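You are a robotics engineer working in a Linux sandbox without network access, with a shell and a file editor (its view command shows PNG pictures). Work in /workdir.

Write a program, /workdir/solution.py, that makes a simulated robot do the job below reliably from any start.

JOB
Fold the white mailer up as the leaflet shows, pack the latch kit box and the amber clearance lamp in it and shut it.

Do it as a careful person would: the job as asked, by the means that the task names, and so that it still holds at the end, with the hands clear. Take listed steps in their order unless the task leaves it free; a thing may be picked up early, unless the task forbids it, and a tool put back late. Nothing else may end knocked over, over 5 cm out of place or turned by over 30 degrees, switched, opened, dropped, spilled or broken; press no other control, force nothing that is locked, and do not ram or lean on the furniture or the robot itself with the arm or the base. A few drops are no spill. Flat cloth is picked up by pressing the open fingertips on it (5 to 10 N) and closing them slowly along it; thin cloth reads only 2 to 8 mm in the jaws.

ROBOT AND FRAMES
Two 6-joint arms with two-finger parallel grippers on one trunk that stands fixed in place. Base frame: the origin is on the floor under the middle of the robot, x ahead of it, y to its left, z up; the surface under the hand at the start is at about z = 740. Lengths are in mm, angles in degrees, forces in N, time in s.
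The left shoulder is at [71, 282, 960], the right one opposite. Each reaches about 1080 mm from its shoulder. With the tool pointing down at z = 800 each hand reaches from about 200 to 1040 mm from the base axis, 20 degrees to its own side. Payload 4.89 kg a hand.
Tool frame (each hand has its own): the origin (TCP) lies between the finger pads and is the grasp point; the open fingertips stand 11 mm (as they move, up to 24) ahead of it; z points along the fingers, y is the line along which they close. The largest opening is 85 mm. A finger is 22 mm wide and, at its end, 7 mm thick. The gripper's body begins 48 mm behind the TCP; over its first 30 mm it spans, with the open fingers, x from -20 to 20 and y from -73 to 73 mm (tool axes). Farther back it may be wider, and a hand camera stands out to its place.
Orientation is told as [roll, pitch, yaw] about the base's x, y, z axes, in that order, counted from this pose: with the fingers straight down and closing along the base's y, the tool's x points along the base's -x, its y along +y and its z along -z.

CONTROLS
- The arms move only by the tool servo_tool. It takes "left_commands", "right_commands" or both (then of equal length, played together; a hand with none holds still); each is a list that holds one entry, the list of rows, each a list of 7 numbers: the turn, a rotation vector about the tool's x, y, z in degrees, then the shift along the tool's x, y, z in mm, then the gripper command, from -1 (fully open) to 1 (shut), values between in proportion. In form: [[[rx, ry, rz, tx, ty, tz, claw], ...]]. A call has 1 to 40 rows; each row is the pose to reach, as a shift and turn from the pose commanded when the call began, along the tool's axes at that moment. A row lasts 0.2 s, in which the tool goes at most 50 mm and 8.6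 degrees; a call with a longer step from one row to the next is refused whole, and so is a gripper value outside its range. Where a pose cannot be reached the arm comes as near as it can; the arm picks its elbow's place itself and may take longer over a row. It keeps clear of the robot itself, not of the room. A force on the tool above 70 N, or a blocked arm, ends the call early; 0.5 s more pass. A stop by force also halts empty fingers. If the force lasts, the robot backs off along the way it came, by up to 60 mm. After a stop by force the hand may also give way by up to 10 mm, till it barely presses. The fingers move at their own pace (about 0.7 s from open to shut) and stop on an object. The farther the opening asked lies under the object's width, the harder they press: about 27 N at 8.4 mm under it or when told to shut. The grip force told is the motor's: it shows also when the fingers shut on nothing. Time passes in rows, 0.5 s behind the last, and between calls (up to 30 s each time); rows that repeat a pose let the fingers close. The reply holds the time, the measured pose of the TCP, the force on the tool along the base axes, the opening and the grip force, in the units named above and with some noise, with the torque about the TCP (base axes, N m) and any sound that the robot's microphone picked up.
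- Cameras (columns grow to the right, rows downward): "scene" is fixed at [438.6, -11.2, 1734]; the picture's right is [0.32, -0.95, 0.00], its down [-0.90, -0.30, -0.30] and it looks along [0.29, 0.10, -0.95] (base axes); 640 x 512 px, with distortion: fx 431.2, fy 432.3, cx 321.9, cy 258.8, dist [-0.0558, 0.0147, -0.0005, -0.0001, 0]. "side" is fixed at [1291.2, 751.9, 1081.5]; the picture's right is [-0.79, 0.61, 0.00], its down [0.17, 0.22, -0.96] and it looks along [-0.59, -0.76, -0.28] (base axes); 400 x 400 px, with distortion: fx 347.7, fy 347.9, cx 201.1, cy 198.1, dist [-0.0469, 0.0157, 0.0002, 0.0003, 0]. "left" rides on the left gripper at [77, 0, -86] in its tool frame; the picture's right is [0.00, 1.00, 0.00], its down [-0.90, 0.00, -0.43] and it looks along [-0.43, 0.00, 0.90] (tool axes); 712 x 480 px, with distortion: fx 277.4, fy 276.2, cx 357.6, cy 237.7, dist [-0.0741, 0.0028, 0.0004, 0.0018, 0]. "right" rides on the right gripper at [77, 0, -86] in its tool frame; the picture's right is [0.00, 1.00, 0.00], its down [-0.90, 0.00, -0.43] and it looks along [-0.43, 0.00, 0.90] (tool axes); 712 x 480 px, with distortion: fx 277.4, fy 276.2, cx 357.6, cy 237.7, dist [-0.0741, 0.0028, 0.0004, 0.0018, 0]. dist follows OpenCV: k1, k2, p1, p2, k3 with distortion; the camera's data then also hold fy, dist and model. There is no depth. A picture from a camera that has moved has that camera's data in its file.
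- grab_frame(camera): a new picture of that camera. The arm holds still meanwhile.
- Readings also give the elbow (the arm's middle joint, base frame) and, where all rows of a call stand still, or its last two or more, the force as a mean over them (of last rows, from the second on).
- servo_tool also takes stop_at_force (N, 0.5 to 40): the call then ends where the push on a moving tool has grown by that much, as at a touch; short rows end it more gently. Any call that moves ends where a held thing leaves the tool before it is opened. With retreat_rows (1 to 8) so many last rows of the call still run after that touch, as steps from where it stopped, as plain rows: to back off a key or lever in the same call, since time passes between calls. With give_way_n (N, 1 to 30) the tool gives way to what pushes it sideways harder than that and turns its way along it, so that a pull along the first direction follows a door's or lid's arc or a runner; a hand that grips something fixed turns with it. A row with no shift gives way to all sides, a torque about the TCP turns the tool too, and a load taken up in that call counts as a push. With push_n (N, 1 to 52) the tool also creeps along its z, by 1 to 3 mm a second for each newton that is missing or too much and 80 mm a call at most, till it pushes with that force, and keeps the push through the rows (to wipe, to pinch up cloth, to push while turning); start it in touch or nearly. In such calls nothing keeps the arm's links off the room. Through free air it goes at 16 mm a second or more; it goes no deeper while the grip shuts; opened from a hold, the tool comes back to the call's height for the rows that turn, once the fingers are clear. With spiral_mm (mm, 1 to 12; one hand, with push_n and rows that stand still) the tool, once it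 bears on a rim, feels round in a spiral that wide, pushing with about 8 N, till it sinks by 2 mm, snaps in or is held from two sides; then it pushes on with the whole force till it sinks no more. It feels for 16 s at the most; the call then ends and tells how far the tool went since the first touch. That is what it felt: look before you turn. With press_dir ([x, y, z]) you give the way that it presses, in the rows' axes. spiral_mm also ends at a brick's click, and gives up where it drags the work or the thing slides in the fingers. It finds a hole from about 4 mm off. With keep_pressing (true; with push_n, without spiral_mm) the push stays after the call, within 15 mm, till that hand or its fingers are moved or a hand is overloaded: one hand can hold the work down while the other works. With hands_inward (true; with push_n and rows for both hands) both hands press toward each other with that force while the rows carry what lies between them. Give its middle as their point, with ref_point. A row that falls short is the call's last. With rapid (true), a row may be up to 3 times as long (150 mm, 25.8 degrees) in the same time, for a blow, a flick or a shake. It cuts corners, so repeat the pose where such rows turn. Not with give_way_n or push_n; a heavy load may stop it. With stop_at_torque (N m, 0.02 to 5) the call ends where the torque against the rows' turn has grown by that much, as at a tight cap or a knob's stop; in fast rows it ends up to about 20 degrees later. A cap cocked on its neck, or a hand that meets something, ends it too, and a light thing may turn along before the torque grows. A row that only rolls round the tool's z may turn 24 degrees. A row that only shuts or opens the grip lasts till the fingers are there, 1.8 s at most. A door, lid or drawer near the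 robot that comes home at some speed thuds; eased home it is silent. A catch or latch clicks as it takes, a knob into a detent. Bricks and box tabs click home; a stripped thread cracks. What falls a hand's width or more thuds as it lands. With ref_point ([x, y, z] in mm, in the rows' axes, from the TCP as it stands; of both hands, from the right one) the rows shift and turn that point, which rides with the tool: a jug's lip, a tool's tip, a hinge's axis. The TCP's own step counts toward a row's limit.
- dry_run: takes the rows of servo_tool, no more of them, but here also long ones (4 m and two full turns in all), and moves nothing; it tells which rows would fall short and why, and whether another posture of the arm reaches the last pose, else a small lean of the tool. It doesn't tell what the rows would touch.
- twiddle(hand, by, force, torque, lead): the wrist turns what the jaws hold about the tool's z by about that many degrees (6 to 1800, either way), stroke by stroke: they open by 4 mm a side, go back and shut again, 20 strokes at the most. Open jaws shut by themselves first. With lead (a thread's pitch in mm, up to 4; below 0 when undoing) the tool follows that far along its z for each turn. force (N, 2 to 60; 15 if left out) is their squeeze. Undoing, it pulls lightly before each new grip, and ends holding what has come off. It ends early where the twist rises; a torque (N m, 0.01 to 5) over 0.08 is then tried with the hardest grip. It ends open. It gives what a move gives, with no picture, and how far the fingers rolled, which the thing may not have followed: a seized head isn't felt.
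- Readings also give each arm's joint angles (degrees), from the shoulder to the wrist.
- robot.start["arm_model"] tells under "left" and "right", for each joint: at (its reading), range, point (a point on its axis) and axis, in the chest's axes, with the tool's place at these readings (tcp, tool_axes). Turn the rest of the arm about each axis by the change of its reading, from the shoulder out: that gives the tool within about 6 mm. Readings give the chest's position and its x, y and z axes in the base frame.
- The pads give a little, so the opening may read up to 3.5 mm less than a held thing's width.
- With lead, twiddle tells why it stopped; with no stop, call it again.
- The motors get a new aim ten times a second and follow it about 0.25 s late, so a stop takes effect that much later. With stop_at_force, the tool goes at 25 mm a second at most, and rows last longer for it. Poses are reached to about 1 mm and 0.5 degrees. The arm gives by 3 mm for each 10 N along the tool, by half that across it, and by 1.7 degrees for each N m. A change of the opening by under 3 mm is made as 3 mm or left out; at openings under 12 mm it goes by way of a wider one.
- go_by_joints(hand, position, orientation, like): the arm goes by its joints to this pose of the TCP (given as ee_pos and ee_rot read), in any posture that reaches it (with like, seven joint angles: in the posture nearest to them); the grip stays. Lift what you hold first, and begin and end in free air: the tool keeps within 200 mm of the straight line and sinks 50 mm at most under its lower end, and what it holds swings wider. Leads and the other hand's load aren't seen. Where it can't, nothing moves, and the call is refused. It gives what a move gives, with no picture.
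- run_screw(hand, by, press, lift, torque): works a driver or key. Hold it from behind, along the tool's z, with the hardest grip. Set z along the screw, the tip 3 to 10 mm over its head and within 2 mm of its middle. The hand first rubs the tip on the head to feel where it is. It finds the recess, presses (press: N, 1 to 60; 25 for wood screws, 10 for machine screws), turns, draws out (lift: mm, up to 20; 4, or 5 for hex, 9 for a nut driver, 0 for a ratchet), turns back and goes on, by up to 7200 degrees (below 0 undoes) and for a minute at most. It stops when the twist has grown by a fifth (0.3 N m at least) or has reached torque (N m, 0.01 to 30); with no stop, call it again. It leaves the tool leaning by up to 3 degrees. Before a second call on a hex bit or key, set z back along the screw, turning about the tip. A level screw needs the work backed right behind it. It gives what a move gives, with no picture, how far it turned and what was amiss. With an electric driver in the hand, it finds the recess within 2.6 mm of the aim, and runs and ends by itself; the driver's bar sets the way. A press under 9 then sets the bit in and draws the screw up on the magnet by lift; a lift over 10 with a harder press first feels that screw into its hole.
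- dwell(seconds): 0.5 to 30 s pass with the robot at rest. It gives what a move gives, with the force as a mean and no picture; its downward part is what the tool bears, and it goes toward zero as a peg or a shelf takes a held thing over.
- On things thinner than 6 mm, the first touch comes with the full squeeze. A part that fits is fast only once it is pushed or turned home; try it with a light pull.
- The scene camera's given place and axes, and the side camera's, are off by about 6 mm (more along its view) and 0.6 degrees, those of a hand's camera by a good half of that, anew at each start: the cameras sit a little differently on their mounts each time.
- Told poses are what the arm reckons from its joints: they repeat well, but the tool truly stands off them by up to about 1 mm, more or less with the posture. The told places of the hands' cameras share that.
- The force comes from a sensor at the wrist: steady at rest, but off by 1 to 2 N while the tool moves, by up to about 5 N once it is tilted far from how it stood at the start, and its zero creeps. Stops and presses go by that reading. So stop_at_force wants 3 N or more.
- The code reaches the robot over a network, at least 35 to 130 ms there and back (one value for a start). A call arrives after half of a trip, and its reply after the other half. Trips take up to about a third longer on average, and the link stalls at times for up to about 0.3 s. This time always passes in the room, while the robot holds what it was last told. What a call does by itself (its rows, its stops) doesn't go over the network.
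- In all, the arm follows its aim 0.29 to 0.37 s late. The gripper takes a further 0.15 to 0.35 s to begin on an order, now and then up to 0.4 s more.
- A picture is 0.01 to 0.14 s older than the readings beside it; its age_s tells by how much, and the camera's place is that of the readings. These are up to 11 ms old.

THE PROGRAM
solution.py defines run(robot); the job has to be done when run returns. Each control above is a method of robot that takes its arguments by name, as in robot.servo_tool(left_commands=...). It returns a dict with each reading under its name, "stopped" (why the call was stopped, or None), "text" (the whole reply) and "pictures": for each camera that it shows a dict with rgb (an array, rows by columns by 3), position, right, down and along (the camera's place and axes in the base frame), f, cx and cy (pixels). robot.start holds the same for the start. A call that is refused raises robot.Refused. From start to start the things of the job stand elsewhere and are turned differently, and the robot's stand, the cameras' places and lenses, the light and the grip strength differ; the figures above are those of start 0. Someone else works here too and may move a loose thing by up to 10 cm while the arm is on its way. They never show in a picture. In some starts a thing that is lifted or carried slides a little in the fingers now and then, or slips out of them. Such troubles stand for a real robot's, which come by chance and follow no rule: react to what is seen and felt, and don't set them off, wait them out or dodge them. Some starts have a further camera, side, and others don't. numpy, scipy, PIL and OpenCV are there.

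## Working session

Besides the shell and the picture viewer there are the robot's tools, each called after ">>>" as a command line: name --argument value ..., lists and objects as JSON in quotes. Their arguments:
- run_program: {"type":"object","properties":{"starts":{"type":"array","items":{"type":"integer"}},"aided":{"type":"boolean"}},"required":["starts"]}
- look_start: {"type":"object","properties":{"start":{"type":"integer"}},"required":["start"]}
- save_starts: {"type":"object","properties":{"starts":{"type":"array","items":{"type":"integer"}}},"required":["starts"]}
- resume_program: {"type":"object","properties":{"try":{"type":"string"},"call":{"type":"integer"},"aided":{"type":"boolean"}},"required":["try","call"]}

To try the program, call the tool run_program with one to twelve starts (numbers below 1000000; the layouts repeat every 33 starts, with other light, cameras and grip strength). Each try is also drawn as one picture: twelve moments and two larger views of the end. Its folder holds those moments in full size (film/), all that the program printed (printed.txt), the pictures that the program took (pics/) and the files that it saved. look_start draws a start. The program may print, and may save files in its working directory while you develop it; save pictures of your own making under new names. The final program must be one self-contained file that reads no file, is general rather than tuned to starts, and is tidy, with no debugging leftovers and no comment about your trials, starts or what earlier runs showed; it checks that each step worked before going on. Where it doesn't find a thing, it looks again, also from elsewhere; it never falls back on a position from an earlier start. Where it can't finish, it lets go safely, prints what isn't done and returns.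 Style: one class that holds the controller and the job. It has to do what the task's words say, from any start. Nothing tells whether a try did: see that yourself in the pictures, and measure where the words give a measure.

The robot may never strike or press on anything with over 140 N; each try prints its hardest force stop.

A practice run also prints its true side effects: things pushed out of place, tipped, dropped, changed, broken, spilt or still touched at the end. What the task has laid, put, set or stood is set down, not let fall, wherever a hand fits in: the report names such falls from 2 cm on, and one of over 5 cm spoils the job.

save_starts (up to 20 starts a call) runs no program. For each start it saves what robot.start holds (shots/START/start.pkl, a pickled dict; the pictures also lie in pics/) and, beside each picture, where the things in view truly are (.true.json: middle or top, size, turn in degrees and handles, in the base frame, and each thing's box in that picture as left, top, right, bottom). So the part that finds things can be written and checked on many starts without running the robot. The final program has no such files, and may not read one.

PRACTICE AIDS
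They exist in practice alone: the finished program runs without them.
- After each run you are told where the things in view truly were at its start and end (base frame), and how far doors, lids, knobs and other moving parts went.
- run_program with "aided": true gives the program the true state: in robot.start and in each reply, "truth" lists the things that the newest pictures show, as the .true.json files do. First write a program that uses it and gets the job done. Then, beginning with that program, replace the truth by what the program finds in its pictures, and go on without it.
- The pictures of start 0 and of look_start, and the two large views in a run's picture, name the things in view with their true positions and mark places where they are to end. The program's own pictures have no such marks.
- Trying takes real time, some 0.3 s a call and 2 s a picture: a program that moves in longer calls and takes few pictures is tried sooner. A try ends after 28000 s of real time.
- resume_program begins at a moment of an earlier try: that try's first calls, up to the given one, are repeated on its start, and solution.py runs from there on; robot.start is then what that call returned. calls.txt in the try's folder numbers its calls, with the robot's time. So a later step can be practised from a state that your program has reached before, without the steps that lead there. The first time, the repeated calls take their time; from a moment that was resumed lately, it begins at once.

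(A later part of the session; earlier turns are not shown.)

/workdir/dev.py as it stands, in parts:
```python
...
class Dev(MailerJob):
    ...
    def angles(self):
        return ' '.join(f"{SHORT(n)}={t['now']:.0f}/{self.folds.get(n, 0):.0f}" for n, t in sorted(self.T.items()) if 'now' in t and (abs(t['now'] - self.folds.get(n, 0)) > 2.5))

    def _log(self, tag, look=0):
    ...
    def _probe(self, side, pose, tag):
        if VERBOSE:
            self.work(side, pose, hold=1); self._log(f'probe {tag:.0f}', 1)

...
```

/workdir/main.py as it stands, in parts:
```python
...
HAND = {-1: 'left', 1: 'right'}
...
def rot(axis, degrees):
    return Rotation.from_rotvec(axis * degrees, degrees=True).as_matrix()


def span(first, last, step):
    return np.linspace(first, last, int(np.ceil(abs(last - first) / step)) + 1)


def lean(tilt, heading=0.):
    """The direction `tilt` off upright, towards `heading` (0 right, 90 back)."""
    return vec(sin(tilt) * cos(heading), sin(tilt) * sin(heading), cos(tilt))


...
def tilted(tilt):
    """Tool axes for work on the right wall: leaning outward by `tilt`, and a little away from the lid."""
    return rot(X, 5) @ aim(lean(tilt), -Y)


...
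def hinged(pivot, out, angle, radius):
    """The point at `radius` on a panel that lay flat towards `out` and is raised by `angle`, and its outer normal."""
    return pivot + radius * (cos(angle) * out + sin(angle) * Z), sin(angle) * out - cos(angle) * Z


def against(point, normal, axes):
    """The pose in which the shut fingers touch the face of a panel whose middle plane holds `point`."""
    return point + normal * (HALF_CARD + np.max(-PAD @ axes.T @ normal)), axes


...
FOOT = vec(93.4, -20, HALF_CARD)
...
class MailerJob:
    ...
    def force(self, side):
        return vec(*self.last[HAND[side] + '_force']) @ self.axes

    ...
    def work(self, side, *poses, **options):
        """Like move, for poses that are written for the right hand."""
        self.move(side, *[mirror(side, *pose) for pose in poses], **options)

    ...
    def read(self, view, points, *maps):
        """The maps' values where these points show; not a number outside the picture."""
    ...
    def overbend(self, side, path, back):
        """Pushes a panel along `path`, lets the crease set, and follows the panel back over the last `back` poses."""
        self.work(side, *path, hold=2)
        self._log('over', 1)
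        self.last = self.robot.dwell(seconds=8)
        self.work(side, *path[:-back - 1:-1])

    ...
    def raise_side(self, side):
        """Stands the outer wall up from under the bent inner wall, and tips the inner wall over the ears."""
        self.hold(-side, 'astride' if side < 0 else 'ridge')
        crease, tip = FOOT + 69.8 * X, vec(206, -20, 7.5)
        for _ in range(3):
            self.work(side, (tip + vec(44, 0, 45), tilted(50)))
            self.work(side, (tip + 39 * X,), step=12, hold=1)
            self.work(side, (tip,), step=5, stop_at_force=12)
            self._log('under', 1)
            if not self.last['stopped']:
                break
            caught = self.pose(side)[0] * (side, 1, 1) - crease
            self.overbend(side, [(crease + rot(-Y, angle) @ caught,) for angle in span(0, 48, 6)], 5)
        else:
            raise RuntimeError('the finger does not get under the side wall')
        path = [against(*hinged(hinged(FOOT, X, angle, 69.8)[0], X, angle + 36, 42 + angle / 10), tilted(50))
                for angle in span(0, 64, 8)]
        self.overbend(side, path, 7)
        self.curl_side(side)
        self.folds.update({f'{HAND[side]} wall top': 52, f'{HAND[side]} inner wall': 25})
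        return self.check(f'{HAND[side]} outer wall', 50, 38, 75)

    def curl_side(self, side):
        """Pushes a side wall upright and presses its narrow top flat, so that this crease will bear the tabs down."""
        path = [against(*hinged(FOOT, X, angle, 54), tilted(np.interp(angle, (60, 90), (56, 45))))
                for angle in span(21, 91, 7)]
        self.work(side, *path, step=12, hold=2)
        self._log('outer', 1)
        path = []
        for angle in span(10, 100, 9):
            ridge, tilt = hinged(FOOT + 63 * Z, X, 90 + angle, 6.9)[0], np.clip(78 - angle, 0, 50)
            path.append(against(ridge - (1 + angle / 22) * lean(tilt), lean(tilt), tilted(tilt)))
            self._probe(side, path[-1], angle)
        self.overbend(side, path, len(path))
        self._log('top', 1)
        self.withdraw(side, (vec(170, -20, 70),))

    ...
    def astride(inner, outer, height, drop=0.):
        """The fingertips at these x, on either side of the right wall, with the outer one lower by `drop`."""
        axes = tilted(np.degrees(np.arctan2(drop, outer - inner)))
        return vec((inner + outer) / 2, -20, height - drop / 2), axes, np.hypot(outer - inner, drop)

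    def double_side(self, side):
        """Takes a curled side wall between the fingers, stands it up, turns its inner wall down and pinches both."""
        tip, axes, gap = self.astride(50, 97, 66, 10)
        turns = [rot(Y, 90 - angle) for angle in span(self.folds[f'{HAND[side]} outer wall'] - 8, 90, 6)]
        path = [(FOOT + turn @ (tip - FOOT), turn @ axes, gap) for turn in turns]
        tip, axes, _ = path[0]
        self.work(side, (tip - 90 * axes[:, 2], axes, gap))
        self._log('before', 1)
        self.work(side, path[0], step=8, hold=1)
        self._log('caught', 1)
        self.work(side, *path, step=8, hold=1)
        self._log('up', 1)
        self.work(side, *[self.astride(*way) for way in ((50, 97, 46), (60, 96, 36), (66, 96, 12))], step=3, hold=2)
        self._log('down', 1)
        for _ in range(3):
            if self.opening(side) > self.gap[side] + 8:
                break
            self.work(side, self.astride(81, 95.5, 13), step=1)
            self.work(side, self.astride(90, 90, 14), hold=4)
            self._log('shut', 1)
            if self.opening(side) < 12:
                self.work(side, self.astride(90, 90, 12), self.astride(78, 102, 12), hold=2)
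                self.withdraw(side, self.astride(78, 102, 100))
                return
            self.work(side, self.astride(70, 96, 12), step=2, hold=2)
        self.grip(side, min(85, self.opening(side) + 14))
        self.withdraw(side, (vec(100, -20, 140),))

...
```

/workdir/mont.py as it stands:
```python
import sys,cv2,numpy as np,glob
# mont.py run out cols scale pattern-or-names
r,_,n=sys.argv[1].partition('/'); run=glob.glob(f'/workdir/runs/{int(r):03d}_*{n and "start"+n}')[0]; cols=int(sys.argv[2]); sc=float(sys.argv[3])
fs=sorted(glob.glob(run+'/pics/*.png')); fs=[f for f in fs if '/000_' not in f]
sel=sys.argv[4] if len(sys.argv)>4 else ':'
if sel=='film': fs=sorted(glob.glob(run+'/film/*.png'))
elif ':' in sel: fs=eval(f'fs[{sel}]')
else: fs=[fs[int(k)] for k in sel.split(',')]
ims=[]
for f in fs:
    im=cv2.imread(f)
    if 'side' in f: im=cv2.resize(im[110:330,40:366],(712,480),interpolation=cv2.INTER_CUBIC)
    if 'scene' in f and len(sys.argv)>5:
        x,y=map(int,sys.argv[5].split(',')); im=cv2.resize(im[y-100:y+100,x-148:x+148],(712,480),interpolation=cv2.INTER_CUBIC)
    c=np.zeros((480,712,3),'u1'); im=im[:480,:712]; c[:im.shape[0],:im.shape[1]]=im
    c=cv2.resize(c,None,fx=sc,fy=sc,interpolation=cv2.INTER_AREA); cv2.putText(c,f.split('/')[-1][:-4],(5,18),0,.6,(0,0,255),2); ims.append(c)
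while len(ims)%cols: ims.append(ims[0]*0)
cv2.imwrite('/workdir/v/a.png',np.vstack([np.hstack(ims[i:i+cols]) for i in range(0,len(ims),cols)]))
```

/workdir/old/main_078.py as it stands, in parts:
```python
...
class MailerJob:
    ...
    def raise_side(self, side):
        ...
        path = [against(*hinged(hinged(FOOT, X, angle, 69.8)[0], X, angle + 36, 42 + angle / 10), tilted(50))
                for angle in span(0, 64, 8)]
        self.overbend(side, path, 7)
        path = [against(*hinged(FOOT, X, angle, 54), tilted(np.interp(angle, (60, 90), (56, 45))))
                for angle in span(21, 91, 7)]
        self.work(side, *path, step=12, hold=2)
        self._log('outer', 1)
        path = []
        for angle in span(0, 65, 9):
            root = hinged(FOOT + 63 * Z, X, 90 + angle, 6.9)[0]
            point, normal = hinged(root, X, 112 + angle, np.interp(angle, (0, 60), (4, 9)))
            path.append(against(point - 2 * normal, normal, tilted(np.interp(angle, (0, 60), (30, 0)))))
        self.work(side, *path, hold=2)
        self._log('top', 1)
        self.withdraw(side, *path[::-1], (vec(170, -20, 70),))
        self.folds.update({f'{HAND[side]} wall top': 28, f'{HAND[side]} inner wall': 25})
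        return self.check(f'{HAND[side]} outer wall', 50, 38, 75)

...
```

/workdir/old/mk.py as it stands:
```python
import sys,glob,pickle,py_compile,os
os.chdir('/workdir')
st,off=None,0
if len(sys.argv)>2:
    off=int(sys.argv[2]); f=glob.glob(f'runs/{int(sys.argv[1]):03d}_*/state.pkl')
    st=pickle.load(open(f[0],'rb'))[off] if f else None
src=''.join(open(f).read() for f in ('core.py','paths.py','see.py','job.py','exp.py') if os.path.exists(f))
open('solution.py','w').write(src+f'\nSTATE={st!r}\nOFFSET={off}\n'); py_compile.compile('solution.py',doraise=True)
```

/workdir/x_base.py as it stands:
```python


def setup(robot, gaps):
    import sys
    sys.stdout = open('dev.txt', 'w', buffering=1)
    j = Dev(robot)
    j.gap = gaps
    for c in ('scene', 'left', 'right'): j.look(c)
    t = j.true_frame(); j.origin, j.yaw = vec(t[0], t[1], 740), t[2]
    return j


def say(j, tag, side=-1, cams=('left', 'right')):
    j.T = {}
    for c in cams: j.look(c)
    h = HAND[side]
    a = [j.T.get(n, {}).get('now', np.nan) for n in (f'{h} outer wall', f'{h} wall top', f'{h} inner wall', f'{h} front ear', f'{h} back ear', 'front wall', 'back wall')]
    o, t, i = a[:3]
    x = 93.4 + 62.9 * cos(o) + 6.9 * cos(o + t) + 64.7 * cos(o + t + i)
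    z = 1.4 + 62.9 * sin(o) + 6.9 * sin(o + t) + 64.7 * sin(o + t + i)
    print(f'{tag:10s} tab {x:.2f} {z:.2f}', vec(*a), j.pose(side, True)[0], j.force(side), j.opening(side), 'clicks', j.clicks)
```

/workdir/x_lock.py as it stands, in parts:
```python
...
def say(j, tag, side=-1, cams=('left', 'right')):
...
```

```bash
cd /workdir && python3 - <<'E'
s=open('main.py').read()
a=s.index("        for angle in span(10, 100, 9):"); b=s.index("        self.overbend(side, path, len(path))\n        self._log('top', 1)")
s=s[:a]+'''        for angle in span(0, 90, 9):
            ridge, normal = hinged(FOOT + 63 * Z, X, 90 + angle, 6.9)[0], lean(max(68 - angle, 0))
            path.append(against(ridge - 2 * normal, normal, tilted(max(30 - angle / 2, 0))))
            self._probe(side, path[-1], angle)
'''+s[b:]
s=s.replace('''            self.work(side, self.astride(90, 90, 14), hold=4)
''','''            self.work(side, self.astride(85, 95.2, 14), hold=5)
''')
s=s.replace('''                self.work(side, self.astride(90, 90, 12), self.astride(78, 102, 12), hold=2)
''','''                self.work(side, self.astride(78, 102, 12), hold=2)
''')
open('main.py','w').write(s)
d=open('dev.py').read()
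d=d.replace("{t['now']:.0f}/{self.folds.get(n, 0):.0f}","{t['now']:.1f}/{self.folds.get(n, 0):.0f}")
open('dev.py','w').write(d)
E
python3 mk.py 80/5089 "raise the left" to="lock the right" look tries=2 -v
```

```text
resume 080_start5089 291 raise the left wall
```

>>> resume_program --try "080_start5089" --call 291 --aided true

```text
start 5089: the program ran to its end; ended at 658 s after 158 calls; force stops 0; side effects: ml box is still touched; ml box right side is still touched; picture: runs/093_start5089/film.png
truly, at the start (base frame, mm): white mailer middle [740.0, 164.0, 741.0], turned -124.0 degrees; latch kit box middle [979.0, 327.0, 749.0], turned -140.0 degrees; white mailer inside top [744.0, 162.0, 743.0], turned -124.0 degrees; amber clearance lamp middle [540.0, -88.0, 749.0], turned -98.0 degrees; white mailer right inner wall middle [633.0, 2.0, 741.0], turned to 0.0 degrees (shut 90.0, open 0.0); white mailer right wall top middle [652.0, 31.0, 741.0], turned to 0.0 degrees (shut 90.0, open 0.0); white mailer right outer wall middle [671.0, 60.0, 741.0], turned to -0.0 degrees (shut 90.0, open 0.0); white mailer right front ear middle [607.0, 116.0, 741.0], turned to -0.0 degrees (shut 90.0, open 0.0); white mailer right back ear middle [747.0, 23.0, 741.0], turned to 0.0 degrees (shut 90.0, open 0.0); white mailer right lid wing middle [823.0, -17.0, 741.0], turned to 0.0 degrees (shut 90.0, open 0.0); brown bullet plug middle [656.0, -372.0, 746.0], turned 45.0 degrees; brown bullet plug middle [634.0, -395.0, 746.0], turned 45.0 degrees; white mailer front wall middle [669.0, 211.0, 741.0], turned to 0.0 degrees (shut 90.0, open 0.0); green bullet plug middle [617.0, -411.0, 746.0], turned 45.0 degrees; white mailer left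 front ear middle [733.0, 305.0, 741.0], turned to -0.0 degrees (shut 90.0, open 0.0); white mailer back wall middle [812.0, 117.0, 741.0], turned to -0.0 degrees (shut 90.0, open 0.0)
truly, at the end (base frame, mm): white mailer middle [660.0, 3.0, 741.0], turned -105.0 degrees; latch kit box middle [979.0, 327.0, 749.0], turned -140.0 degrees; white mailer inside top [663.0, 2.0, 743.0], turned -105.0 degrees; amber clearance lamp middle [405.0, -113.0, 749.0], turned -138.0 degrees; white mailer right front ear middle [606.0, -77.0, 772.0], turned to 86.8 degrees (shut 90.0, open 0.0); white mailer right outer wall middle [627.0, -118.0, 741.0], turned to -0.0 degrees (shut 90.0, open 0.0); white mailer right back ear middle [665.0, -92.0, 771.0], turned to 89.0 degrees (shut 90.0, open 0.0); white mailer right wall top middle [618.0, -151.0, 741.0], turned to 0.5 degrees (shut 90.0, open 0.0); white mailer front wall middle [607.0, 17.0, 773.0], turned to 88.7 degrees (shut 90.0, open 0.0); white mailer right inner wall middle [609.0, -185.0, 742.0], turned to 0.0 degrees (shut 90.0, open 0.0); white mailer back wall middle [711.0, -11.0, 773.0], turned to 91.0 degrees (shut 90.0, open 0.0); white mailer right lid wing middle [691.0, -115.0, 856.0], turned to 1.0 degrees (shut 90.0, open 0.0); white mailer left wall top middle [694.0, 130.0, 795.0], turned to 42.4 degrees (shut 90.0, open 0.0); white mailer left inner wall middle [686.0, 102.0, 809.0], turned to 64.2 degrees (shut 90.0, open 0.0); white mailer lid middle [719.0, -13.0, 856.0], turned to -10.6 degrees (shut 90.0, open 0.0); white mailer left lid wing middle [746.0, 89.0, 857.0], turned to 1.3 degrees (shut 90.0, open 0.0)
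truly, parts that move: white mailer right inner wall turns from 90 (shut) to 0 (open) degrees: 0 at the start, 0 to 0 on the way, 0 at the end; white mailer right wall top turns from 90 (shut) to 0 (open) degrees: 0 at the start, 0 to 0.5 on the way, 0.5 at the end; white mailer right outer wall turns from 90 (shut) to 0 (open) degrees: -0 at the start, -0 to 0.1 on the way, -0 at the end; white mailer right front ear turns from 90 (shut) to 0 (open) degrees: -0 at the start, -0 to 87 on the way, 86.8 at the end; white mailer right back ear turns from 90 (shut) to 0 (open) degrees: 0 at the start, 0 to 89.2 on the way, 89 at the end; white mailer right lid wing turns from 90 (shut) to 0 (open) degrees: 0 at the start, 0 to 1.2 on the way, 1 at the end; white mailer front wall turns from 90 (shut) to 0 (open) degrees: 0 at the start, 0 to 90.1 on the way, 88.7 at the end; white mailer left front ear turns from 90 (shut) to 0 (open) degrees: -0 at the start, -0 to 90.2 on the way, 86.5 at the end
  FAILED lock_side (-1,)
  FAILED lock_side (-1,)
Not done: lock the left wall, bend the right wall, raise the right wall, lock the right wall
```

```bash
cd /workdir && cat > lk.sh <<'E'
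cat $1/dev.txt | sed -E 's/ r \[[^g]*g73.6//; s/ l \[-9[0-9. -]*\] F[^g]*g5[0-9.]*//; s/[LR][FB]ear=[0-9./]+ ?//g' | grep -v "   fit"
E
sh lk.sh $(ls -d runs/* | tail -1)
```

```text
== raise the left wall #291 t=519
   under l [-205.4  -20.2    7.7] F[-0.1 -0.9  0.9] g0.0 LIwall=25.6/22 LOwall=2.6/0 
   over l [-120.2  -20.   113.4] F[-0.8 -0.   1.2] g0.0 LIwall=39.7/22 LOwall=56.6/0 LWtop=7.8/0 
   outer l [-98.3 -19.8  56.2] F[-1.7 -0.9  0.4] g0.0 LOwall=89.1/0 
   probe 0 l [-97.  -19.9  74.3] F[-1.1  0.1  1. ] g0.0 LOwall=89.1/0 
   probe 9 l [-95.3 -19.9  73.8] F[-1.6  0.5  1.3] g0.0 LOwall=90.4/0 LWtop=3.2/0 
   probe 18 l [-94.1 -20.   74. ] F[-4.   0.3  0.6] g0.0 LIwall=25.7/22 LOwall=90.4/0 LWtop=6.3/0 
   probe 27 l [-93.1 -20.1  74. ] F[-3.8 -0.5  1.3] g0.0 LIwall=29.4/22 LOwall=90.4/0 LWtop=9.1/0 
   probe 36 l [-92.2 -20.1  74. ] F[-5.6 -0.8  3. ] g0.0 LIwall=33.0/22 LOwall=90.4/0 LWtop=11.5/0 
   probe 45 l [-91.  -19.8  74.2] F[-6.2 -0.8  3.5] g0.0 LIwall=35.9/22 LOwall=90.4/0 LWtop=14.8/0 
   probe 54 l [-89.6 -19.7  73.5] F[-6.1  0.4  5.6] g0.0 LIwall=38.4/22 LOwall=90.4/0 LWtop=22.4/0 
   probe 63 l [-88.1 -19.9  72.4] F[-4.5 -0.8  8.1] g0.0 LIwall=38.4/22 LOwall=90.4/0 LWtop=32.1/0 
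   probe 72 l [-87.4 -19.9  71.9] F[-2.9  0.8  8.9] g0.0 LIwall=38.4/22 LOwall=90.4/0 LWtop=37.2/0 
   probe 81 l [-86.5 -19.9  70.8] F[-1.9  0.3  9.5] g0.0 LIwall=38.4/22 LOwall=90.4/0 LWtop=45.3/0 
   probe 90 l [-85.9 -19.8  70.2] F[-0.7 -0.3 10.2] g0.0 LIwall=37.8/22 LOwall=90.4/0 LWtop=50.7/0 
   over l [-86.4 -19.8  69.7] F[-1.8  0.1  9. ] g0.0 LIwall=29.8/22 LOwall=90.4/0 LWtop=56.0/0 
   top l [-96.4 -20.1  73.8] F[ 0.2 -0.3  2.4] g0.0 LIwall=26.2/22 LOwall=81.0/0 LWtop=37.6/0 
   scan left outer wall: 50.0 lead 24 true None LWtop=32.5/52 
== lock the left wall #380 t=584
   before l [-202.5  -27.6  101.4] F[-0.2 -0.4  1.7] g48.1 LIwall=24.2/16 LWtop=32.5/41 
   caught l [-125.3  -20.3   56.6] F[-0.9 -1.3  3. ] g48.1 LIwall=30.5/16 LOwall=58.3/50 
   up l [-74.  -19.4  61.9] F[-0.2  0.8  1.6] g48.1 LIwall=39.5/16 LOwall=90.4/50 LWtop=54.5/41 
   down l [-81.3 -20.1  12.1] F[0.5 0.3 1.5] g31.1 LIwall=82.7/16 LOwall=88.5/50 LWtop=76.7/41 
   !! stopped in row 3 (left hand): the held thing left the tool; the commanded pose is now the measured one
   shut l [-89.8 -20.1  13.5] F[-1.7 -0.5 -1.1] g10.4 r [ 90.  -18.1   2. ] F[ 3.  -3.2 31.4] g74.0 LIwall=109.5/16 LOwall=89.9/50 LWtop=69.2/41 
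   scan left outer wall: 49.7 lead -90 true None LIwall=62.1/87 LWtop=42.4/93 
   scan left outer wall: 52.2 lead -129 true None LIwall=62.1/87 LWtop=42.4/93 
  FAILED lock_side (-1,)
   before l [-197.7  -28.   105.6] F[-0.2 -0.5  1.3] g48.5 r [ 90.5 -17.8   1.9] F[ 3.6 -2.8 31.7] g74.4 LIwall=62.1/46 LWtop=42.4/53 
   caught l [-121.1  -20.1   57.6] F[-0.4 -0.6  1.7] g48.5 r [ 90.6 -17.8   1.9] F[ 2.7 -2.5 30.8] g74.0 LIwall=62.1/46 LWtop=42.4/53 
   up l [-73.3 -19.6  62.3] F[-1.2  0.6  0.8] g48.5 r [ 90.6 -17.8   1.9] F[ 2.9 -2.4 31.1] g74.0 LIwall=62.0/46 LOwall=87.3/52 LWtop=42.3/53 
   down l [-80.5 -20.2  12.6] F[-0.8  0.4  1.5] g30.0 r [ 90.6 -17.8   1.8] F[ 3.2 -2.5 30.7] g74.0 LIwall=94.5/46 LOwall=89.3/52 LWtop=64.2/53 
   shut l [-89.6 -19.7  13.5] F[-2.6  1.2 -0.8] g10.7 r [ 90.4 -17.7   1.8] F[ 3.2 -2.6 31.1] g74.4 LIwall=109.7/46 LOwall=89.9/52 LWtop=68.6/53 
   scan left outer wall: 49.7 lead -88 true None LIwall=64.2/87 LWtop=42.5/93 
   scan left outer wall: 52.2 lead -129 true None LIwall=64.2/87 LWtop=42.4/93 
  FAILED lock_side (-1,)
Not done: lock the left wall, bend the right wall, raise the right wall, lock the right wall
== END #449 t=658
```

```bash
cd /workdir && cat x_base.py > x_lock.py && cat >> x_lock.py <<'E'
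def run(robot):
    import sys
    sys.stdout = open('dev.txt', 'w', buffering=1)
    j = Dev(robot)
    side = s = -1
    tip, axes, gap = j.astride(50, 97, 66, 10)
    turns = [rot(Y, 90 - angle) for angle in span(50 - 8, 90, 6)]
    path = [(FOOT + turn @ (tip - FOOT), turn @ axes, gap) for turn in turns]
    tip, axes, _ = path[0]
    j.work(side, (tip - 90 * axes[:, 2], axes, gap))
    j.work(side, path[0], step=8, hold=1)
    j.work(side, *path, step=8, hold=1)
    say(j, 'up', s, ('scene', 'left', 'right'))
    for way in ((50, 97, 59, 7), (50, 97, 52, 3), (50, 97, 46), (55, 96.5, 41), (60, 96, 36), (61, 96, 32), (62, 96, 28), (63, 96, 24), (64, 96, 20), (65, 96, 16), (66, 96, 12)):
        j.work(side, j.astride(*way), step=3, hold=2)
        say(j, str(way), s, ('left', 'right'))
E
python3 mk.py 93 "lock the left" x=x_lock.py
```

```text
resume 093_start5089 380 lock the left wall
```

>>> resume_program --try "093_start5089" --call 380 --aided true

```text
start 5089: the program ran to its end; ended at 613 s after 39 calls; force stops 0; side effects: ml box is still touched; ml box right side is still touched; ml box left inner is still touched; picture: runs/094_start5089/film.png
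truly, at the start (base frame, mm): white mailer middle [740.0, 164.0, 741.0], turned -124.0 degrees; latch kit box middle [979.0, 327.0, 749.0], turned -140.0 degrees; white mailer inside top [744.0, 162.0, 743.0], turned -124.0 degrees; amber clearance lamp middle [540.0, -88.0, 749.0], turned -98.0 degrees; white mailer right inner wall middle [633.0, 2.0, 741.0], turned to 0.0 degrees (shut 90.0, open 0.0); white mailer right wall top middle [652.0, 31.0, 741.0], turned to 0.0 degrees (shut 90.0, open 0.0); white mailer right outer wall middle [671.0, 60.0, 741.0], turned to -0.0 degrees (shut 90.0, open 0.0); white mailer right front ear middle [607.0, 116.0, 741.0], turned to -0.0 degrees (shut 90.0, open 0.0); white mailer right back ear middle [747.0, 23.0, 741.0], turned to 0.0 degrees (shut 90.0, open 0.0); white mailer right lid wing middle [823.0, -17.0, 741.0], turned to 0.0 degrees (shut 90.0, open 0.0); brown bullet plug middle [656.0, -372.0, 746.0], turned 45.0 degrees; brown bullet plug middle [634.0, -395.0, 746.0], turned 45.0 degrees; white mailer front wall middle [669.0, 211.0, 741.0], turned to 0.0 degrees (shut 90.0, open 0.0); green bullet plug middle [617.0, -411.0, 746.0], turned 45.0 degrees; white mailer left front ear middle [733.0, 305.0, 741.0], turned to -0.0 degrees (shut 90.0, open 0.0); white mailer back wall middle [812.0, 117.0, 741.0], turned to -0.0 degrees (shut 90.0, open 0.0)
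truly, at the end (base frame, mm): white mailer middle [659.0, 2.0, 741.0], turned -105.0 degrees; latch kit box middle [979.0, 327.0, 749.0], turned -140.0 degrees; amber clearance lamp middle [405.0, -113.0, 749.0], turned -138.0 degrees; white mailer left front ear middle [653.0, 97.0, 772.0], turned to 89.4 degrees (shut 90.0, open 0.0); white mailer right front ear middle [606.0, -78.0, 772.0], turned to 86.9 degrees (shut 90.0, open 0.0); white mailer left inner wall middle [679.0, 76.0, 775.0], turned to 61.7 degrees (shut 90.0, open 0.0); white mailer left outer wall middle [684.0, 93.0, 773.0], turned to 89.1 degrees (shut 90.0, open 0.0); white mailer left wall top middle [683.0, 90.0, 804.0], turned to 98.0 degrees (shut 90.0, open 0.0); white mailer right outer wall middle [626.0, -118.0, 741.0], turned to -0.0 degrees (shut 90.0, open 0.0); white mailer right back ear middle [664.0, -93.0, 771.0], turned to 89.1 degrees (shut 90.0, open 0.0); white mailer left back ear middle [711.0, 81.0, 771.0], turned to 89.4 degrees (shut 90.0, open 0.0); white mailer right wall top middle [617.0, -152.0, 741.0], turned to 0.5 degrees (shut 90.0, open 0.0); white mailer front wall middle [606.0, 16.0, 773.0], turned to 89.0 degrees (shut 90.0, open 0.0); white mailer right inner wall middle [608.0, -185.0, 742.0], turned to 0.0 degrees (shut 90.0, open 0.0); white mailer back wall middle [711.0, -12.0, 773.0], turned to 91.0 degrees (shut 90.0, open 0.0); white mailer left lid wing middle [746.0, 88.0, 857.0], turned to 1.4 degrees (shut 90.0, open 0.0)
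truly, parts that move: white mailer right inner wall turns from 90 (shut) to 0 (open) degrees: 0 at the start, 0 to 0 on the way, 0 at the end; white mailer right wall top turns from 90 (shut) to 0 (open) degrees: 0 at the start, 0 to 0.5 on the way, 0.5 at the end; white mailer right outer wall turns from 90 (shut) to 0 (open) degrees: -0 at the start, -0 to -0 on the way, -0 at the end; white mailer right front ear turns from 90 (shut) to 0 (open) degrees: -0 at the start, -0 to 87 on the way, 86.9 at the end; white mailer right back ear turns from 90 (shut) to 0 (open) degrees: 0 at the start, 0 to 89.2 on the way, 89.1 at the end; white mailer right lid wing turns from 90 (shut) to 0 (open) degrees: 0 at the start, 0 to 1.2 on the way, 1.1 at the end; white mailer front wall turns from 90 (shut) to 0 (open) degrees: 0 at the start, 0 to 90.1 on the way, 89 at the end; white mailer left front ear turns from 90 (shut) to 0 (open) degrees: -0 at the start, -0 to 90.2 on the way, 89.4 at the end
```

```bash
cd /workdir && cat $(ls -d runs/* | tail -1)/dev.txt; python3 mont.py 94 3 0.7 1,3,7,11,15,23
```

```text
up         tab 22.93 63.07 [90.3 54.7 39.6 89.8 89.8 89.1 91.7] [-74.  -19.7  61.5] [-0.5  0.9  1.8] 48.1 clicks 0
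(50, 97, 59, 7) tab 24.39 51.59 [90.3 60.4 43.7 89.9 89.9 89.1 91.6] [-74.1 -19.7  55.7] [-0.2 -0.6  1.7] 48.1 clicks 0
(50, 97, 52, 3) tab 27.19 41.97 [90.3 65.3 47.3 89.8 89.8 89.   nan] [-74.1 -19.7  51.2] [-0.4 -0.5  2.2] 48.1 clicks 0
(50, 97, 46) tab 30.94 35.45 [89.5 69.1 50.4 89.5 89.5 89.   nan] [-73.9 -20.   46.6] [-0.  -0.7  2. ] 48.1 clicks 0
(55, 96.5, 41) tab 36.46 26.71 [88.8 78.3 50.1 89.4 89.4 89.   nan] [-76.3 -19.9  41.6] [0.2 0.3 2. ] 42.2 clicks 0
(60, 96, 36) tab 43.42 18.45 [88.1 87.8 49.8 89.3 89.4 89.   nan] [-78.5 -20.   37.1] [0.4 0.1 2. ] 35.9 clicks 0
(61, 96, 32) tab 46.82 14.28 [88.5 93.3 48.5 89.4 89.4 89.   nan] [-78.7 -20.   32.3] [0.5 0.9 1.8] 35.1 clicks 0
(62, 96, 28) tab 50.03 11.13 [88.7 97.5 47.9 89.4 89.4 89.   nan] [-79.1 -19.8  27.9] [ 0.8 -0.3  1.7] 35.1 clicks 0
(63, 96, 24) tab 54.92 7.74 [88.9 97.8 52.8 89.4 89.4 89.   nan] [-80.2 -19.8  24.5] [1.4 0.2 1.7] 32.6 clicks 0
(64, 96, 20) tab 57.28 6.42 [88.9 97.7 55.3 89.4 89.4 89.  91. ] [-80.2 -19.8  20.3] [1.1 0.6 0.6] 32.6 clicks 0
(65, 96, 16) tab 59.59 5.17 [89.  97.8 57.5 89.4 89.4 89.  91. ] [-80.4 -19.3  15.9] [1.  0.2 1.6] 32.6 clicks 0
(66, 96, 12) tab 64.14 3.12 [89.1 98.  61.7 89.4 89.4 89.  91. ] [-81.8 -19.6  12.3] [1.1 0.5 1.5] 29.6 clicks 0
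```

View /workdir/v/a.png

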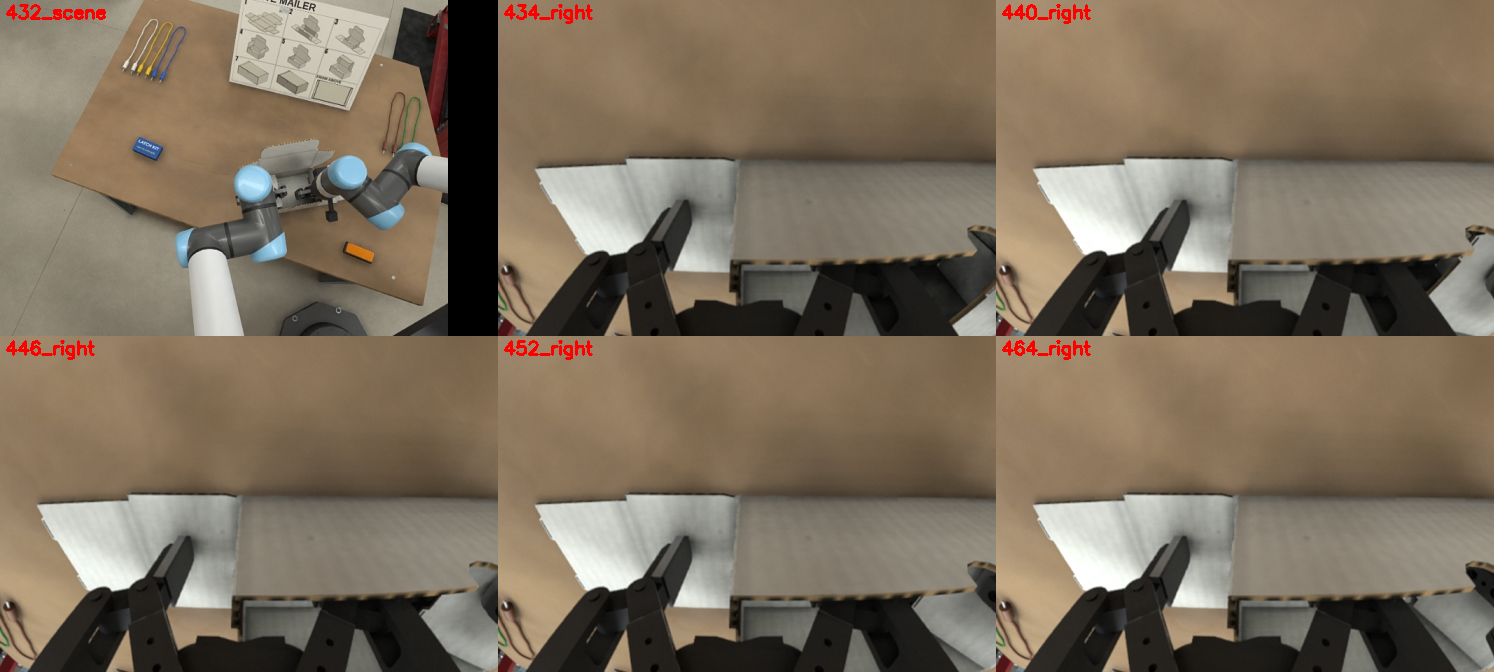

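```bash
cd /workdir && python3 - <<'E'
s=open('main.py').read()
s=s.replace('''            self._probe(side, path[-1], angle)
        self.overbend(side, path, len(path))
''','''        self.overbend(side, path + [(path[-1][0] - depth * Z,) for depth in (2, 4, 6)], len(path) + 3)
''')
s=s.replace('''            self.work(side, self.astride(81, 95.5, 13), step=1)
            self.work(side, self.astride(85, 95.2, 14), hold=5)
''','''            self.work(side, self.astride(81, 95.5, 14), step=1)
            self.work(side, self.astride(85.5, 95, 15), hold=4)
            self._log('over slots', 1)
            self.work(side, self.astride(85.5, 95, 12), step=1, hold=2)
''')
s=s.replace("{f'{HAND[side]} wall top': 52, f'{HAND[side]} inner wall': 25}","{f'{HAND[side]} wall top': 60, f'{HAND[side]} inner wall': 25}")
open('main.py','w').write(s)
E
python3 mk.py 80/5089 "raise the left" to="lock the right" look tries=2
```

```text
resume 080_start5089 291 raise the left wall
```

>>> resume_program --try "080_start5089" --call 291 --aided true

```text
start 5089: the program ran to its end; ended at 770 s after 202 calls; force stops 1, the hardest at 70 N; side effects: ml box left side is still touched; ml box left roll is still touched; picture: runs/095_start5089/film.png
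truly, at the start (base frame, mm): white mailer middle [740.0, 164.0, 741.0], turned -124.0 degrees; latch kit box middle [979.0, 327.0, 749.0], turned -140.0 degrees; white mailer inside top [744.0, 162.0, 743.0], turned -124.0 degrees; amber clearance lamp middle [540.0, -88.0, 749.0], turned -98.0 degrees; white mailer right inner wall middle [633.0, 2.0, 741.0], turned to 0.0 degrees (shut 90.0, open 0.0); white mailer right wall top middle [652.0, 31.0, 741.0], turned to 0.0 degrees (shut 90.0, open 0.0); white mailer right outer wall middle [671.0, 60.0, 741.0], turned to -0.0 degrees (shut 90.0, open 0.0); white mailer right front ear middle [607.0, 116.0, 741.0], turned to -0.0 degrees (shut 90.0, open 0.0); white mailer right back ear middle [747.0, 23.0, 741.0], turned to 0.0 degrees (shut 90.0, open 0.0); white mailer right lid wing middle [823.0, -17.0, 741.0], turned to 0.0 degrees (shut 90.0, open 0.0); brown bullet plug middle [656.0, -372.0, 746.0], turned 45.0 degrees; brown bullet plug middle [634.0, -395.0, 746.0], turned 45.0 degrees; white mailer front wall middle [669.0, 211.0, 741.0], turned to 0.0 degrees (shut 90.0, open 0.0); green bullet plug middle [617.0, -411.0, 746.0], turned 45.0 degrees; white mailer left front ear middle [733.0, 305.0, 741.0], turned to -0.0 degrees (shut 90.0, open 0.0); white mailer back wall middle [812.0, 117.0, 741.0], turned to -0.0 degrees (shut 90.0, open 0.0)
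truly, at the end (base frame, mm): white mailer middle [662.0, 3.0, 741.0], turned -105.0 degrees; latch kit box middle [979.0, 327.0, 749.0], turned -140.0 degrees; white mailer inside top [666.0, 2.0, 743.0], turned -105.0 degrees; amber clearance lamp middle [405.0, -113.0, 749.0], turned -138.0 degrees; white mailer left wall top middle [686.0, 89.0, 804.0], turned to 93.4 degrees (shut 90.0, open 0.0); white mailer left outer wall middle [687.0, 93.0, 773.0], turned to 90.4 degrees (shut 90.0, open 0.0); white mailer left inner wall middle [685.0, 86.0, 773.0], turned to 85.9 degrees (shut 90.0, open 0.0); white mailer left lid wing middle [749.0, 88.0, 856.0], turned to 1.2 degrees (shut 90.0, open 0.0); white mailer front wall middle [609.0, 18.0, 773.0], turned to 89.1 degrees (shut 90.0, open 0.0); white mailer right inner wall middle [628.0, -118.0, 827.0], turned to 23.8 degrees (shut 90.0, open 0.0); white mailer back wall middle [713.0, -11.0, 773.0], turned to 90.7 degrees (shut 90.0, open 0.0); white mailer lid middle [722.0, -14.0, 856.0], turned to -10.7 degrees (shut 90.0, open 0.0); white mailer right wall top middle [626.0, -125.0, 794.0], turned to 30.2 degrees (shut 90.0, open 0.0); white mailer right lid wing middle [693.0, -115.0, 856.0], turned to 0.9 degrees (shut 90.0, open 0.0); white mailer tuck flap middle [735.0, -17.0, 935.0], turned to -0.0 degrees (shut 90.0, open 0.0); white mailer right front ear middle [608.0, -77.0, 772.0], turned to 87.0 degrees (shut 90.0, open 0.0)
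truly, parts that move: white mailer right inner wall turns from 90 (shut) to 0 (open) degrees: 0 at the start, 0 to 51.9 on the way, 23.8 at the end; white mailer right wall top turns from 90 (shut) to 0 (open) degrees: 0 at the start, 0 to 54.5 on the way, 30.2 at the end; white mailer right outer wall turns from 90 (shut) to 0 (open) degrees: -0 at the start, -0 to 91.1 on the way, 51.6 at the end; white mailer right front ear turns from 90 (shut) to 0 (open) degrees: -0 at the start, -0 to 112.7 on the way, 87 at the end; white mailer right back ear turns from 90 (shut) to 0 (open) degrees: 0 at the start, 0 to 112.7 on the way, 89.3 at the end; white mailer right lid wing turns from 90 (shut) to 0 (open) degrees: 0 at the start, 0 to 1.2 on the way, 0.9 at the end; white mailer front wall turns from 90 (shut) to 0 (open) degrees: 0 at the start, 0 to 90.1 on the way, 89.1 at the end; white mailer left front ear turns from 90 (shut) to 0 (open) degrees: -0 at the start, -0 to 89.8 on the way, 89.5 at the end
Trouble: stopped in row 10 (right hand): the force on the tool passed its limit at 70 N (the readings are from
  FAILED raise_side (1,)
Trouble: the mailer is not where it was
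  FAILED raise_side (1,)
Not done: raise the right wall, lock the right wall
```

```bash
cd /workdir && sh lk.sh $(ls -d runs/* | tail -1)
```

```text
== raise the left wall #291 t=519
   under l [-205.4  -20.2    7.7] F[-0.1 -0.9  0.9] g0.0 LIwall=25.6/22 LOwall=2.6/0 
   over l [-120.2  -20.   113.4] F[-0.8 -0.   1.2] g0.0 LIwall=39.7/22 LOwall=56.6/0 LWtop=7.8/0 
   outer l [-98.3 -19.8  56.2] F[-1.7 -0.9  0.4] g0.0 LOwall=89.1/0 
   over l [-85.4 -19.6  67.9] F[-1.5 -1.8 15.8] g0.0 r [ 90.4 -18.4   2.4] F[ 2.6 -1.3 25.7] g73.3 LIwall=29.9/22 LOwall=90.0/0 LWtop=68.9/0 
   top l [-96.4 -19.9  74.4] F[0.1 0.7 2.7] g0.0 LIwall=26.4/22 LOwall=76.6/0 LWtop=47.8/0 
   scan left outer wall: 47.5 lead 26 true None LWtop=40.9/60 
== lock the left wall #325 t=565
   before l [-204.2  -27.3   99.4] F[ 0.6 -0.6  1.5] g48.1 LWtop=40.9/57 
   caught l [-125.2  -20.7   55.9] F[-0.8 -0.7  3.5] g48.1 LIwall=29.2/24 LOwall=52.6/49 LWtop=52.0/57 
   up l [-74.1 -20.4  61.4] F[-0.6 -0.1  1.2] g48.1 LIwall=33.9/24 LOwall=90.3/49 LWtop=60.1/57 
   down l [-81.4 -20.7  12.2] F[1.  0.4 1.5] g30.3 LIwall=61.0/24 LOwall=89.1/49 LWtop=98.1/57 
   over slots l [-89.9 -21.1  13.5] F[ 2.2 -1.3 -2.5] g10.4 LIwall=109.6/24 LOwall=89.9/49 LWtop=69.2/57 
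   shut l [-90.3 -21.1  12.3] F[2.  1.  1.6] g9.6 LIwall=101.2/24 LOwall=89.7/49 LWtop=79.1/57 
   scan left outer wall: 89.5 lead 21 true None LIwall=99.8/87 LWtop=79.5/93 
   ** heard: click, click
   home l [-87.4 -20.5  64.8] F[ 1.5 -3.7 23.2] g0.0 
   scan left outer wall: 92.0 lead 28 true None 
== bend the right wall #382 t=616
   !! stopped in row 3 (right hand): the held thing left the tool; the commanded pose is now the measured one
   held l [-14.8 -15.8   2.8] F[-0.6 -3.5 25.8] g0.0 
   edge -1.0 0.2 0.0
   edge l [-15.2 -16.    2.8] F[-1.1 -3.1 25.4] g0.0 r [230.3  -0.2   1. ] F[ 8.9  0.2 -0.4] g0.0 
   arc l [-15.3 -15.9   2.8] F[-1.3 -2.7 25.4] g0.0 r [195.1  -0.1  55.5] F[2.9 0.1 1.3] g0.0 
   scan right inner wall: 22.5 lead 42 true 22.6 
== raise the right wall #416 t=663
   held 
   under r [205.9 -19.5   7. ] F[ 1.2 -0.6  0.7] g0.0 RIwall=25.4/22
   over r [119.9 -19.7 112.3] F[ 1.8 -0.3  1. ] g0.0 RIwall=38.5/22 ROwall=58.4/0 RWtop=7.8/0
   outer r [ 98.4 -20.   55.5] F[ 2.3  0.3 -0.1] g0.0 ROwall=90.2/0
   over r [ 93.1 -19.8  65.1] F[23.3 -4.  16.6] g0.0 ROwall=91.1/0 RWtop=54.3/0
   !! stopped in row 10 (right hand): the force on the tool passed its limit at 70 N (the readings are from after the stop); the commanded pose is now the measured one
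Trouble: stopped in row 10 (right hand): the force on the tool passed its limit at 70 N (the readings are from after the stop); the commanded pose is now the measured one
   at play:247 < move:254 < work:258 < overbend:765 < curl_side:907 < raise_side:893 < safely:1237
   trouble r [ 90.3 -20.1  71.9] F[ 0.9 -1.7  5.6] g0.0 ROwall=87.8/0 RWtop=46.0/0
  FAILED raise_side (1,)
   !! stopped in row 3 (left hand): the held thing left the tool; the commanded pose is now the measured one
   held 
Trouble: the mailer is not where it was
   at locate:567 < locate:1352 < hold:312 < raise_side:877 < safely:1237
   trouble RWtop=30.2/0
  FAILED raise_side (1,)
Not done: raise the right wall, lock the right wall
== END #493 t=769
```

```bash
cd /workdir && python3 - <<'E'
s=open('main.py').read()
a=s.index("        for angle in span(0, 90, 9):\n            ridge, normal"); b=s.index("        self._log('top', 1)")
s=s[:a]+'''        for angle in span(0, 65, 9):
            root = hinged(FOOT + 63 * Z, X, 90 + angle, 6.9)[0]
            point, normal = hinged(root, X, 112 + angle, np.interp(angle, (0, 60), (4, 8)))
            path.append(against(point - 2 * normal, normal, tilted(np.interp(angle, (0, 60), (30, 0)))))
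        path += [(path[-1][0] - depth * Z,) for depth in (3, 6, 9)]
        self.overbend(side, path, len(path))
'''+s[b:]
open('main.py','w').write(s)
E
python3 mk.py 80/5089 "raise the left" to="lock the right" look tries=2
```

```text
resume 080_start5089 291 raise the left wall
```

>>> resume_program --try "080_start5089" --call 291 --aided true

```text
start 5089: the program ran to its end; ended at 668 s after 146 calls; force stops 0; side effects: ml box is still touched; ml box right side is still touched; picture: runs/096_start5089/film.png
truly, at the start (base frame, mm): white mailer middle [740.0, 164.0, 741.0], turned -124.0 degrees; latch kit box middle [979.0, 327.0, 749.0], turned -140.0 degrees; white mailer inside top [744.0, 162.0, 743.0], turned -124.0 degrees; amber clearance lamp middle [540.0, -88.0, 749.0], turned -98.0 degrees; white mailer right inner wall middle [633.0, 2.0, 741.0], turned to 0.0 degrees (shut 90.0, open 0.0); white mailer right wall top middle [652.0, 31.0, 741.0], turned to 0.0 degrees (shut 90.0, open 0.0); white mailer right outer wall middle [671.0, 60.0, 741.0], turned to -0.0 degrees (shut 90.0, open 0.0); white mailer right front ear middle [607.0, 116.0, 741.0], turned to -0.0 degrees (shut 90.0, open 0.0); white mailer right back ear middle [747.0, 23.0, 741.0], turned to 0.0 degrees (shut 90.0, open 0.0); white mailer right lid wing middle [823.0, -17.0, 741.0], turned to 0.0 degrees (shut 90.0, open 0.0); brown bullet plug middle [656.0, -372.0, 746.0], turned 45.0 degrees; brown bullet plug middle [634.0, -395.0, 746.0], turned 45.0 degrees; white mailer front wall middle [669.0, 211.0, 741.0], turned to 0.0 degrees (shut 90.0, open 0.0); green bullet plug middle [617.0, -411.0, 746.0], turned 45.0 degrees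; white mailer left front ear middle [733.0, 305.0, 741.0], turned to -0.0 degrees (shut 90.0, open 0.0); white mailer back wall middle [812.0, 117.0, 741.0], turned to -0.0 degrees (shut 90.0, open 0.0)
truly, at the end (base frame, mm): white mailer middle [659.0, 3.0, 741.0], turned -105.0 degrees; latch kit box middle [979.0, 327.0, 749.0], turned -140.0 degrees; white mailer inside top [663.0, 2.0, 743.0], turned -105.0 degrees; amber clearance lamp middle [405.0, -113.0, 749.0], turned -138.0 degrees; white mailer right front ear middle [606.0, -77.0, 772.0], turned to 86.8 degrees (shut 90.0, open 0.0); white mailer right outer wall middle [626.0, -118.0, 741.0], turned to -0.0 degrees (shut 90.0, open 0.0); white mailer right back ear middle [664.0, -92.0, 771.0], turned to 89.0 degrees (shut 90.0, open 0.0); white mailer right wall top middle [617.0, -152.0, 741.0], turned to 0.5 degrees (shut 90.0, open 0.0); white mailer front wall middle [607.0, 17.0, 773.0], turned to 89.0 degrees (shut 90.0, open 0.0); white mailer right inner wall middle [608.0, -185.0, 742.0], turned to 0.0 degrees (shut 90.0, open 0.0); white mailer back wall middle [711.0, -11.0, 773.0], turned to 91.1 degrees (shut 90.0, open 0.0); white mailer right lid wing middle [691.0, -115.0, 856.0], turned to 1.0 degrees (shut 90.0, open 0.0); white mailer lid middle [719.0, -14.0, 856.0], turned to -10.6 degrees (shut 90.0, open 0.0); white mailer left lid wing middle [746.0, 88.0, 857.0], turned to 1.2 degrees (shut 90.0, open 0.0); white mailer left wall top middle [683.0, 90.0, 806.0], turned to 69.4 degrees (shut 90.0, open 0.0); white mailer left inner wall middle [682.0, 86.0, 776.0], turned to 109.0 degrees (shut 90.0, open 0.0)
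truly, parts that move: white mailer right inner wall turns from 90 (shut) to 0 (open) degrees: 0 at the start, 0 to 0 on the way, 0 at the end; white mailer right wall top turns from 90 (shut) to 0 (open) degrees: 0 at the start, 0 to 0.5 on the way, 0.5 at the end; white mailer right outer wall turns from 90 (shut) to 0 (open) degrees: -0 at the start, -0 to 0.2 on the way, -0 at the end; white mailer right front ear turns from 90 (shut) to 0 (open) degrees: -0 at the start, -0 to 87 on the way, 86.8 at the end; white mailer right back ear turns from 90 (shut) to 0 (open) degrees: 0 at the start, 0 to 89.2 on the way, 89 at the end; white mailer right lid wing turns from 90 (shut) to 0 (open) degrees: 0 at the start, 0 to 1.2 on the way, 1 at the end; white mailer front wall turns from 90 (shut) to 0 (open) degrees: 0 at the start, 0 to 90.1 on the way, 89 at the end; white mailer left front ear turns from 90 (shut) to 0 (open) degrees: -0 at the start, -0 to 89.5 on the way, 89.5 at the end
  FAILED lock_side (-1,)
  FAILED lock_side (-1,)
Not done: lock the left wall, bend the right wall, raise the right wall, lock the right wall
```

```bash
cd /workdir && sh lk.sh $(ls -d runs/* | tail -1)
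```

```text
== raise the left wall #291 t=519
   under l [-205.4  -20.     8.1] F[-0.2 -0.6  1.2] g0.0 LIwall=25.6/22 LOwall=2.7/0 
   over l [-119.7  -20.   113.5] F[-0.8 -0.5  1.4] g0.0 LIwall=39.4/22 LOwall=56.8/0 LWtop=7.8/0 
   outer l [-98.3 -19.8  56.7] F[-1.3 -1.4  0.6] g0.0 LOwall=89.0/0 
   over l [-78.  -19.5  64.9] F[-0.3 -1.1  8.8] g0.0 LIwall=42.1/22 LOwall=89.6/0 LWtop=71.8/0 
   top l [-95.  -20.2  77.3] F[-0.  -0.2  1.7] g0.0 LIwall=28.4/22 LOwall=68.6/0 LWtop=54.2/0 
   scan left outer wall: 47.5 lead 32 true None LWtop=42.9/60 
== lock the left wall #325 t=564
   before l [-204.2  -27.3   99.2] F[ 0.2 -0.   1.9] g48.1 LWtop=42.9/56 
   caught l [-125.4  -20.    55.8] F[-0.3 -0.5  2.8] g48.1 LIwall=28.4/23 LOwall=51.7/49 LWtop=53.2/56 
   up l [-73.8 -20.1  61.5] F[-0.1 -0.2  1. ] g48.1 LIwall=32.8/23 LOwall=89.9/49 LWtop=61.2/56 
   down l [-80.9 -20.5  12.8] F[1.2 0.3 1.2] g30.7 LIwall=60.2/23 LOwall=89.0/49 LWtop=98.1/56 
   over slots l [-90.  -20.7  14.2] F[ 2.6  0.8 -1.7] g10.7 LIwall=109.3/23 LOwall=89.9/49 LWtop=69.3/56 
   shut l [-90.  -20.7  14.1] F[ 2.7 -2.6  3.7] g10.4 LIwall=109.4/23 LOwall=89.9/49 LWtop=69.3/56 
   scan left outer wall: 89.5 lead 24 true None LIwall=109.4/87 LWtop=69.3/93 
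   home l [-88.  -20.6  67.2] F[-1.6 -6.5 33.1] g0.0 r [ 90.1 -18.6   2.4] F[ 2.5  1.5 24.9] g73.3 LIwall=108.9/87 LWtop=69.6/93 
   scan left outer wall: 92.0 lead 34 true None LIwall=109.1/87 LWtop=69.4/93 
  FAILED lock_side (-1,)
   before l [-114.   -28.7  146.1] F[0.5 0.6 0.8] g48.5 LIwall=109.0/87 LWtop=69.4/93 
   caught l [-82.9 -20.6  62.9] F[-0.1  0.2  0.5] g48.5 LIwall=109.0/87 LWtop=69.4/93 
   up l [-74.2 -20.1  60.1] F[0.1 0.4 0.1] g48.5 LIwall=109.0/87 LWtop=69.4/93 
   down l [-81.6 -20.5  11.7] F[-0.   0.1  0.2] g30.0 LWtop=74.2/93 
   over slots l [-90.1 -20.7  13.1] F[ 2.7  0.8 -2.7] g10.7 LIwall=109.3/87 LWtop=69.3/93 
   shut l [-90.2 -20.4  12.4] F[-0.1  2.   1.7] g10.7 LIwall=109.4/87 LWtop=69.3/93 
   scan left outer wall: 89.5 lead 29 true None LIwall=109.3/87 LWtop=69.3/93 
   home l [-87.2 -19.4  67.3] F[-1.  -5.3 30.7] g0.0 LIwall=108.8/87 LWtop=69.6/93 
   scan left outer wall: 89.5 lead 28 true None LIwall=109.0/87 LWtop=69.4/93 
  FAILED lock_side (-1,)
Not done: lock the left wall, bend the right wall, raise the right wall, lock the right wall
== END #437 t=668
```

```bash
cd /workdir && cat >> x_base.py <<'E'
def upto_down(robot, side):
    import sys
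    sys.stdout = open('dev.txt', 'w', buffering=1)
    j = Dev(robot); j.clicks = 0
    tip, axes, gap = j.astride(50, 97, 66, 10)
    turns = [rot(Y, 90 - angle) for angle in span(50 - 8, 90, 6)]
    path = [(FOOT + turn @ (tip - FOOT), turn @ axes, gap) for turn in turns]
    tip, axes, _ = path[0]
    j.work(side, (tip - 90 * axes[:, 2], axes, gap))
    j.work(side, path[0], step=8, hold=1)
    j.work(side, *path, step=8, hold=1)
    j.work(side, *[j.astride(*way) for way in ((50, 97, 46), (60, 96, 36), (66, 96, 12))], step=3, hold=2)
    say(j, 'down', side, ('scene', 'left', 'right'))
    return j


E
cat x_base.py > x_lock.py && cat >> x_lock.py <<'E'
def run(robot):
    s = -1
    j = upto_down(robot, s)
    j.work(s, j.astride(81, 95.5, 18), step=1)
    j.work(s, j.astride(90, 90, 19), hold=4)
    say(j, 'pinch', s); print(j.last['left_grasp_force'])
    for z in (17, 15, 13, 11, 9, 7, 5):
        j.work(s, j.astride(90, 90, z), step=1, hold=2)
        say(j, str(z), s)
        if j.clicks or j.force(s)[2] > 35: break
    j.work(s, j.astride(90, 90, 15), step=2, hold=2)
    say(j, 'eased', s)
    j.work(s, j.astride(78, 102, 15), hold=3)
    say(j, 'open', s)
E
python3 mk.py 96 "lock the left" x=x_lock.py
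```

```text
resume 096_start5089 325 lock the left wall
```

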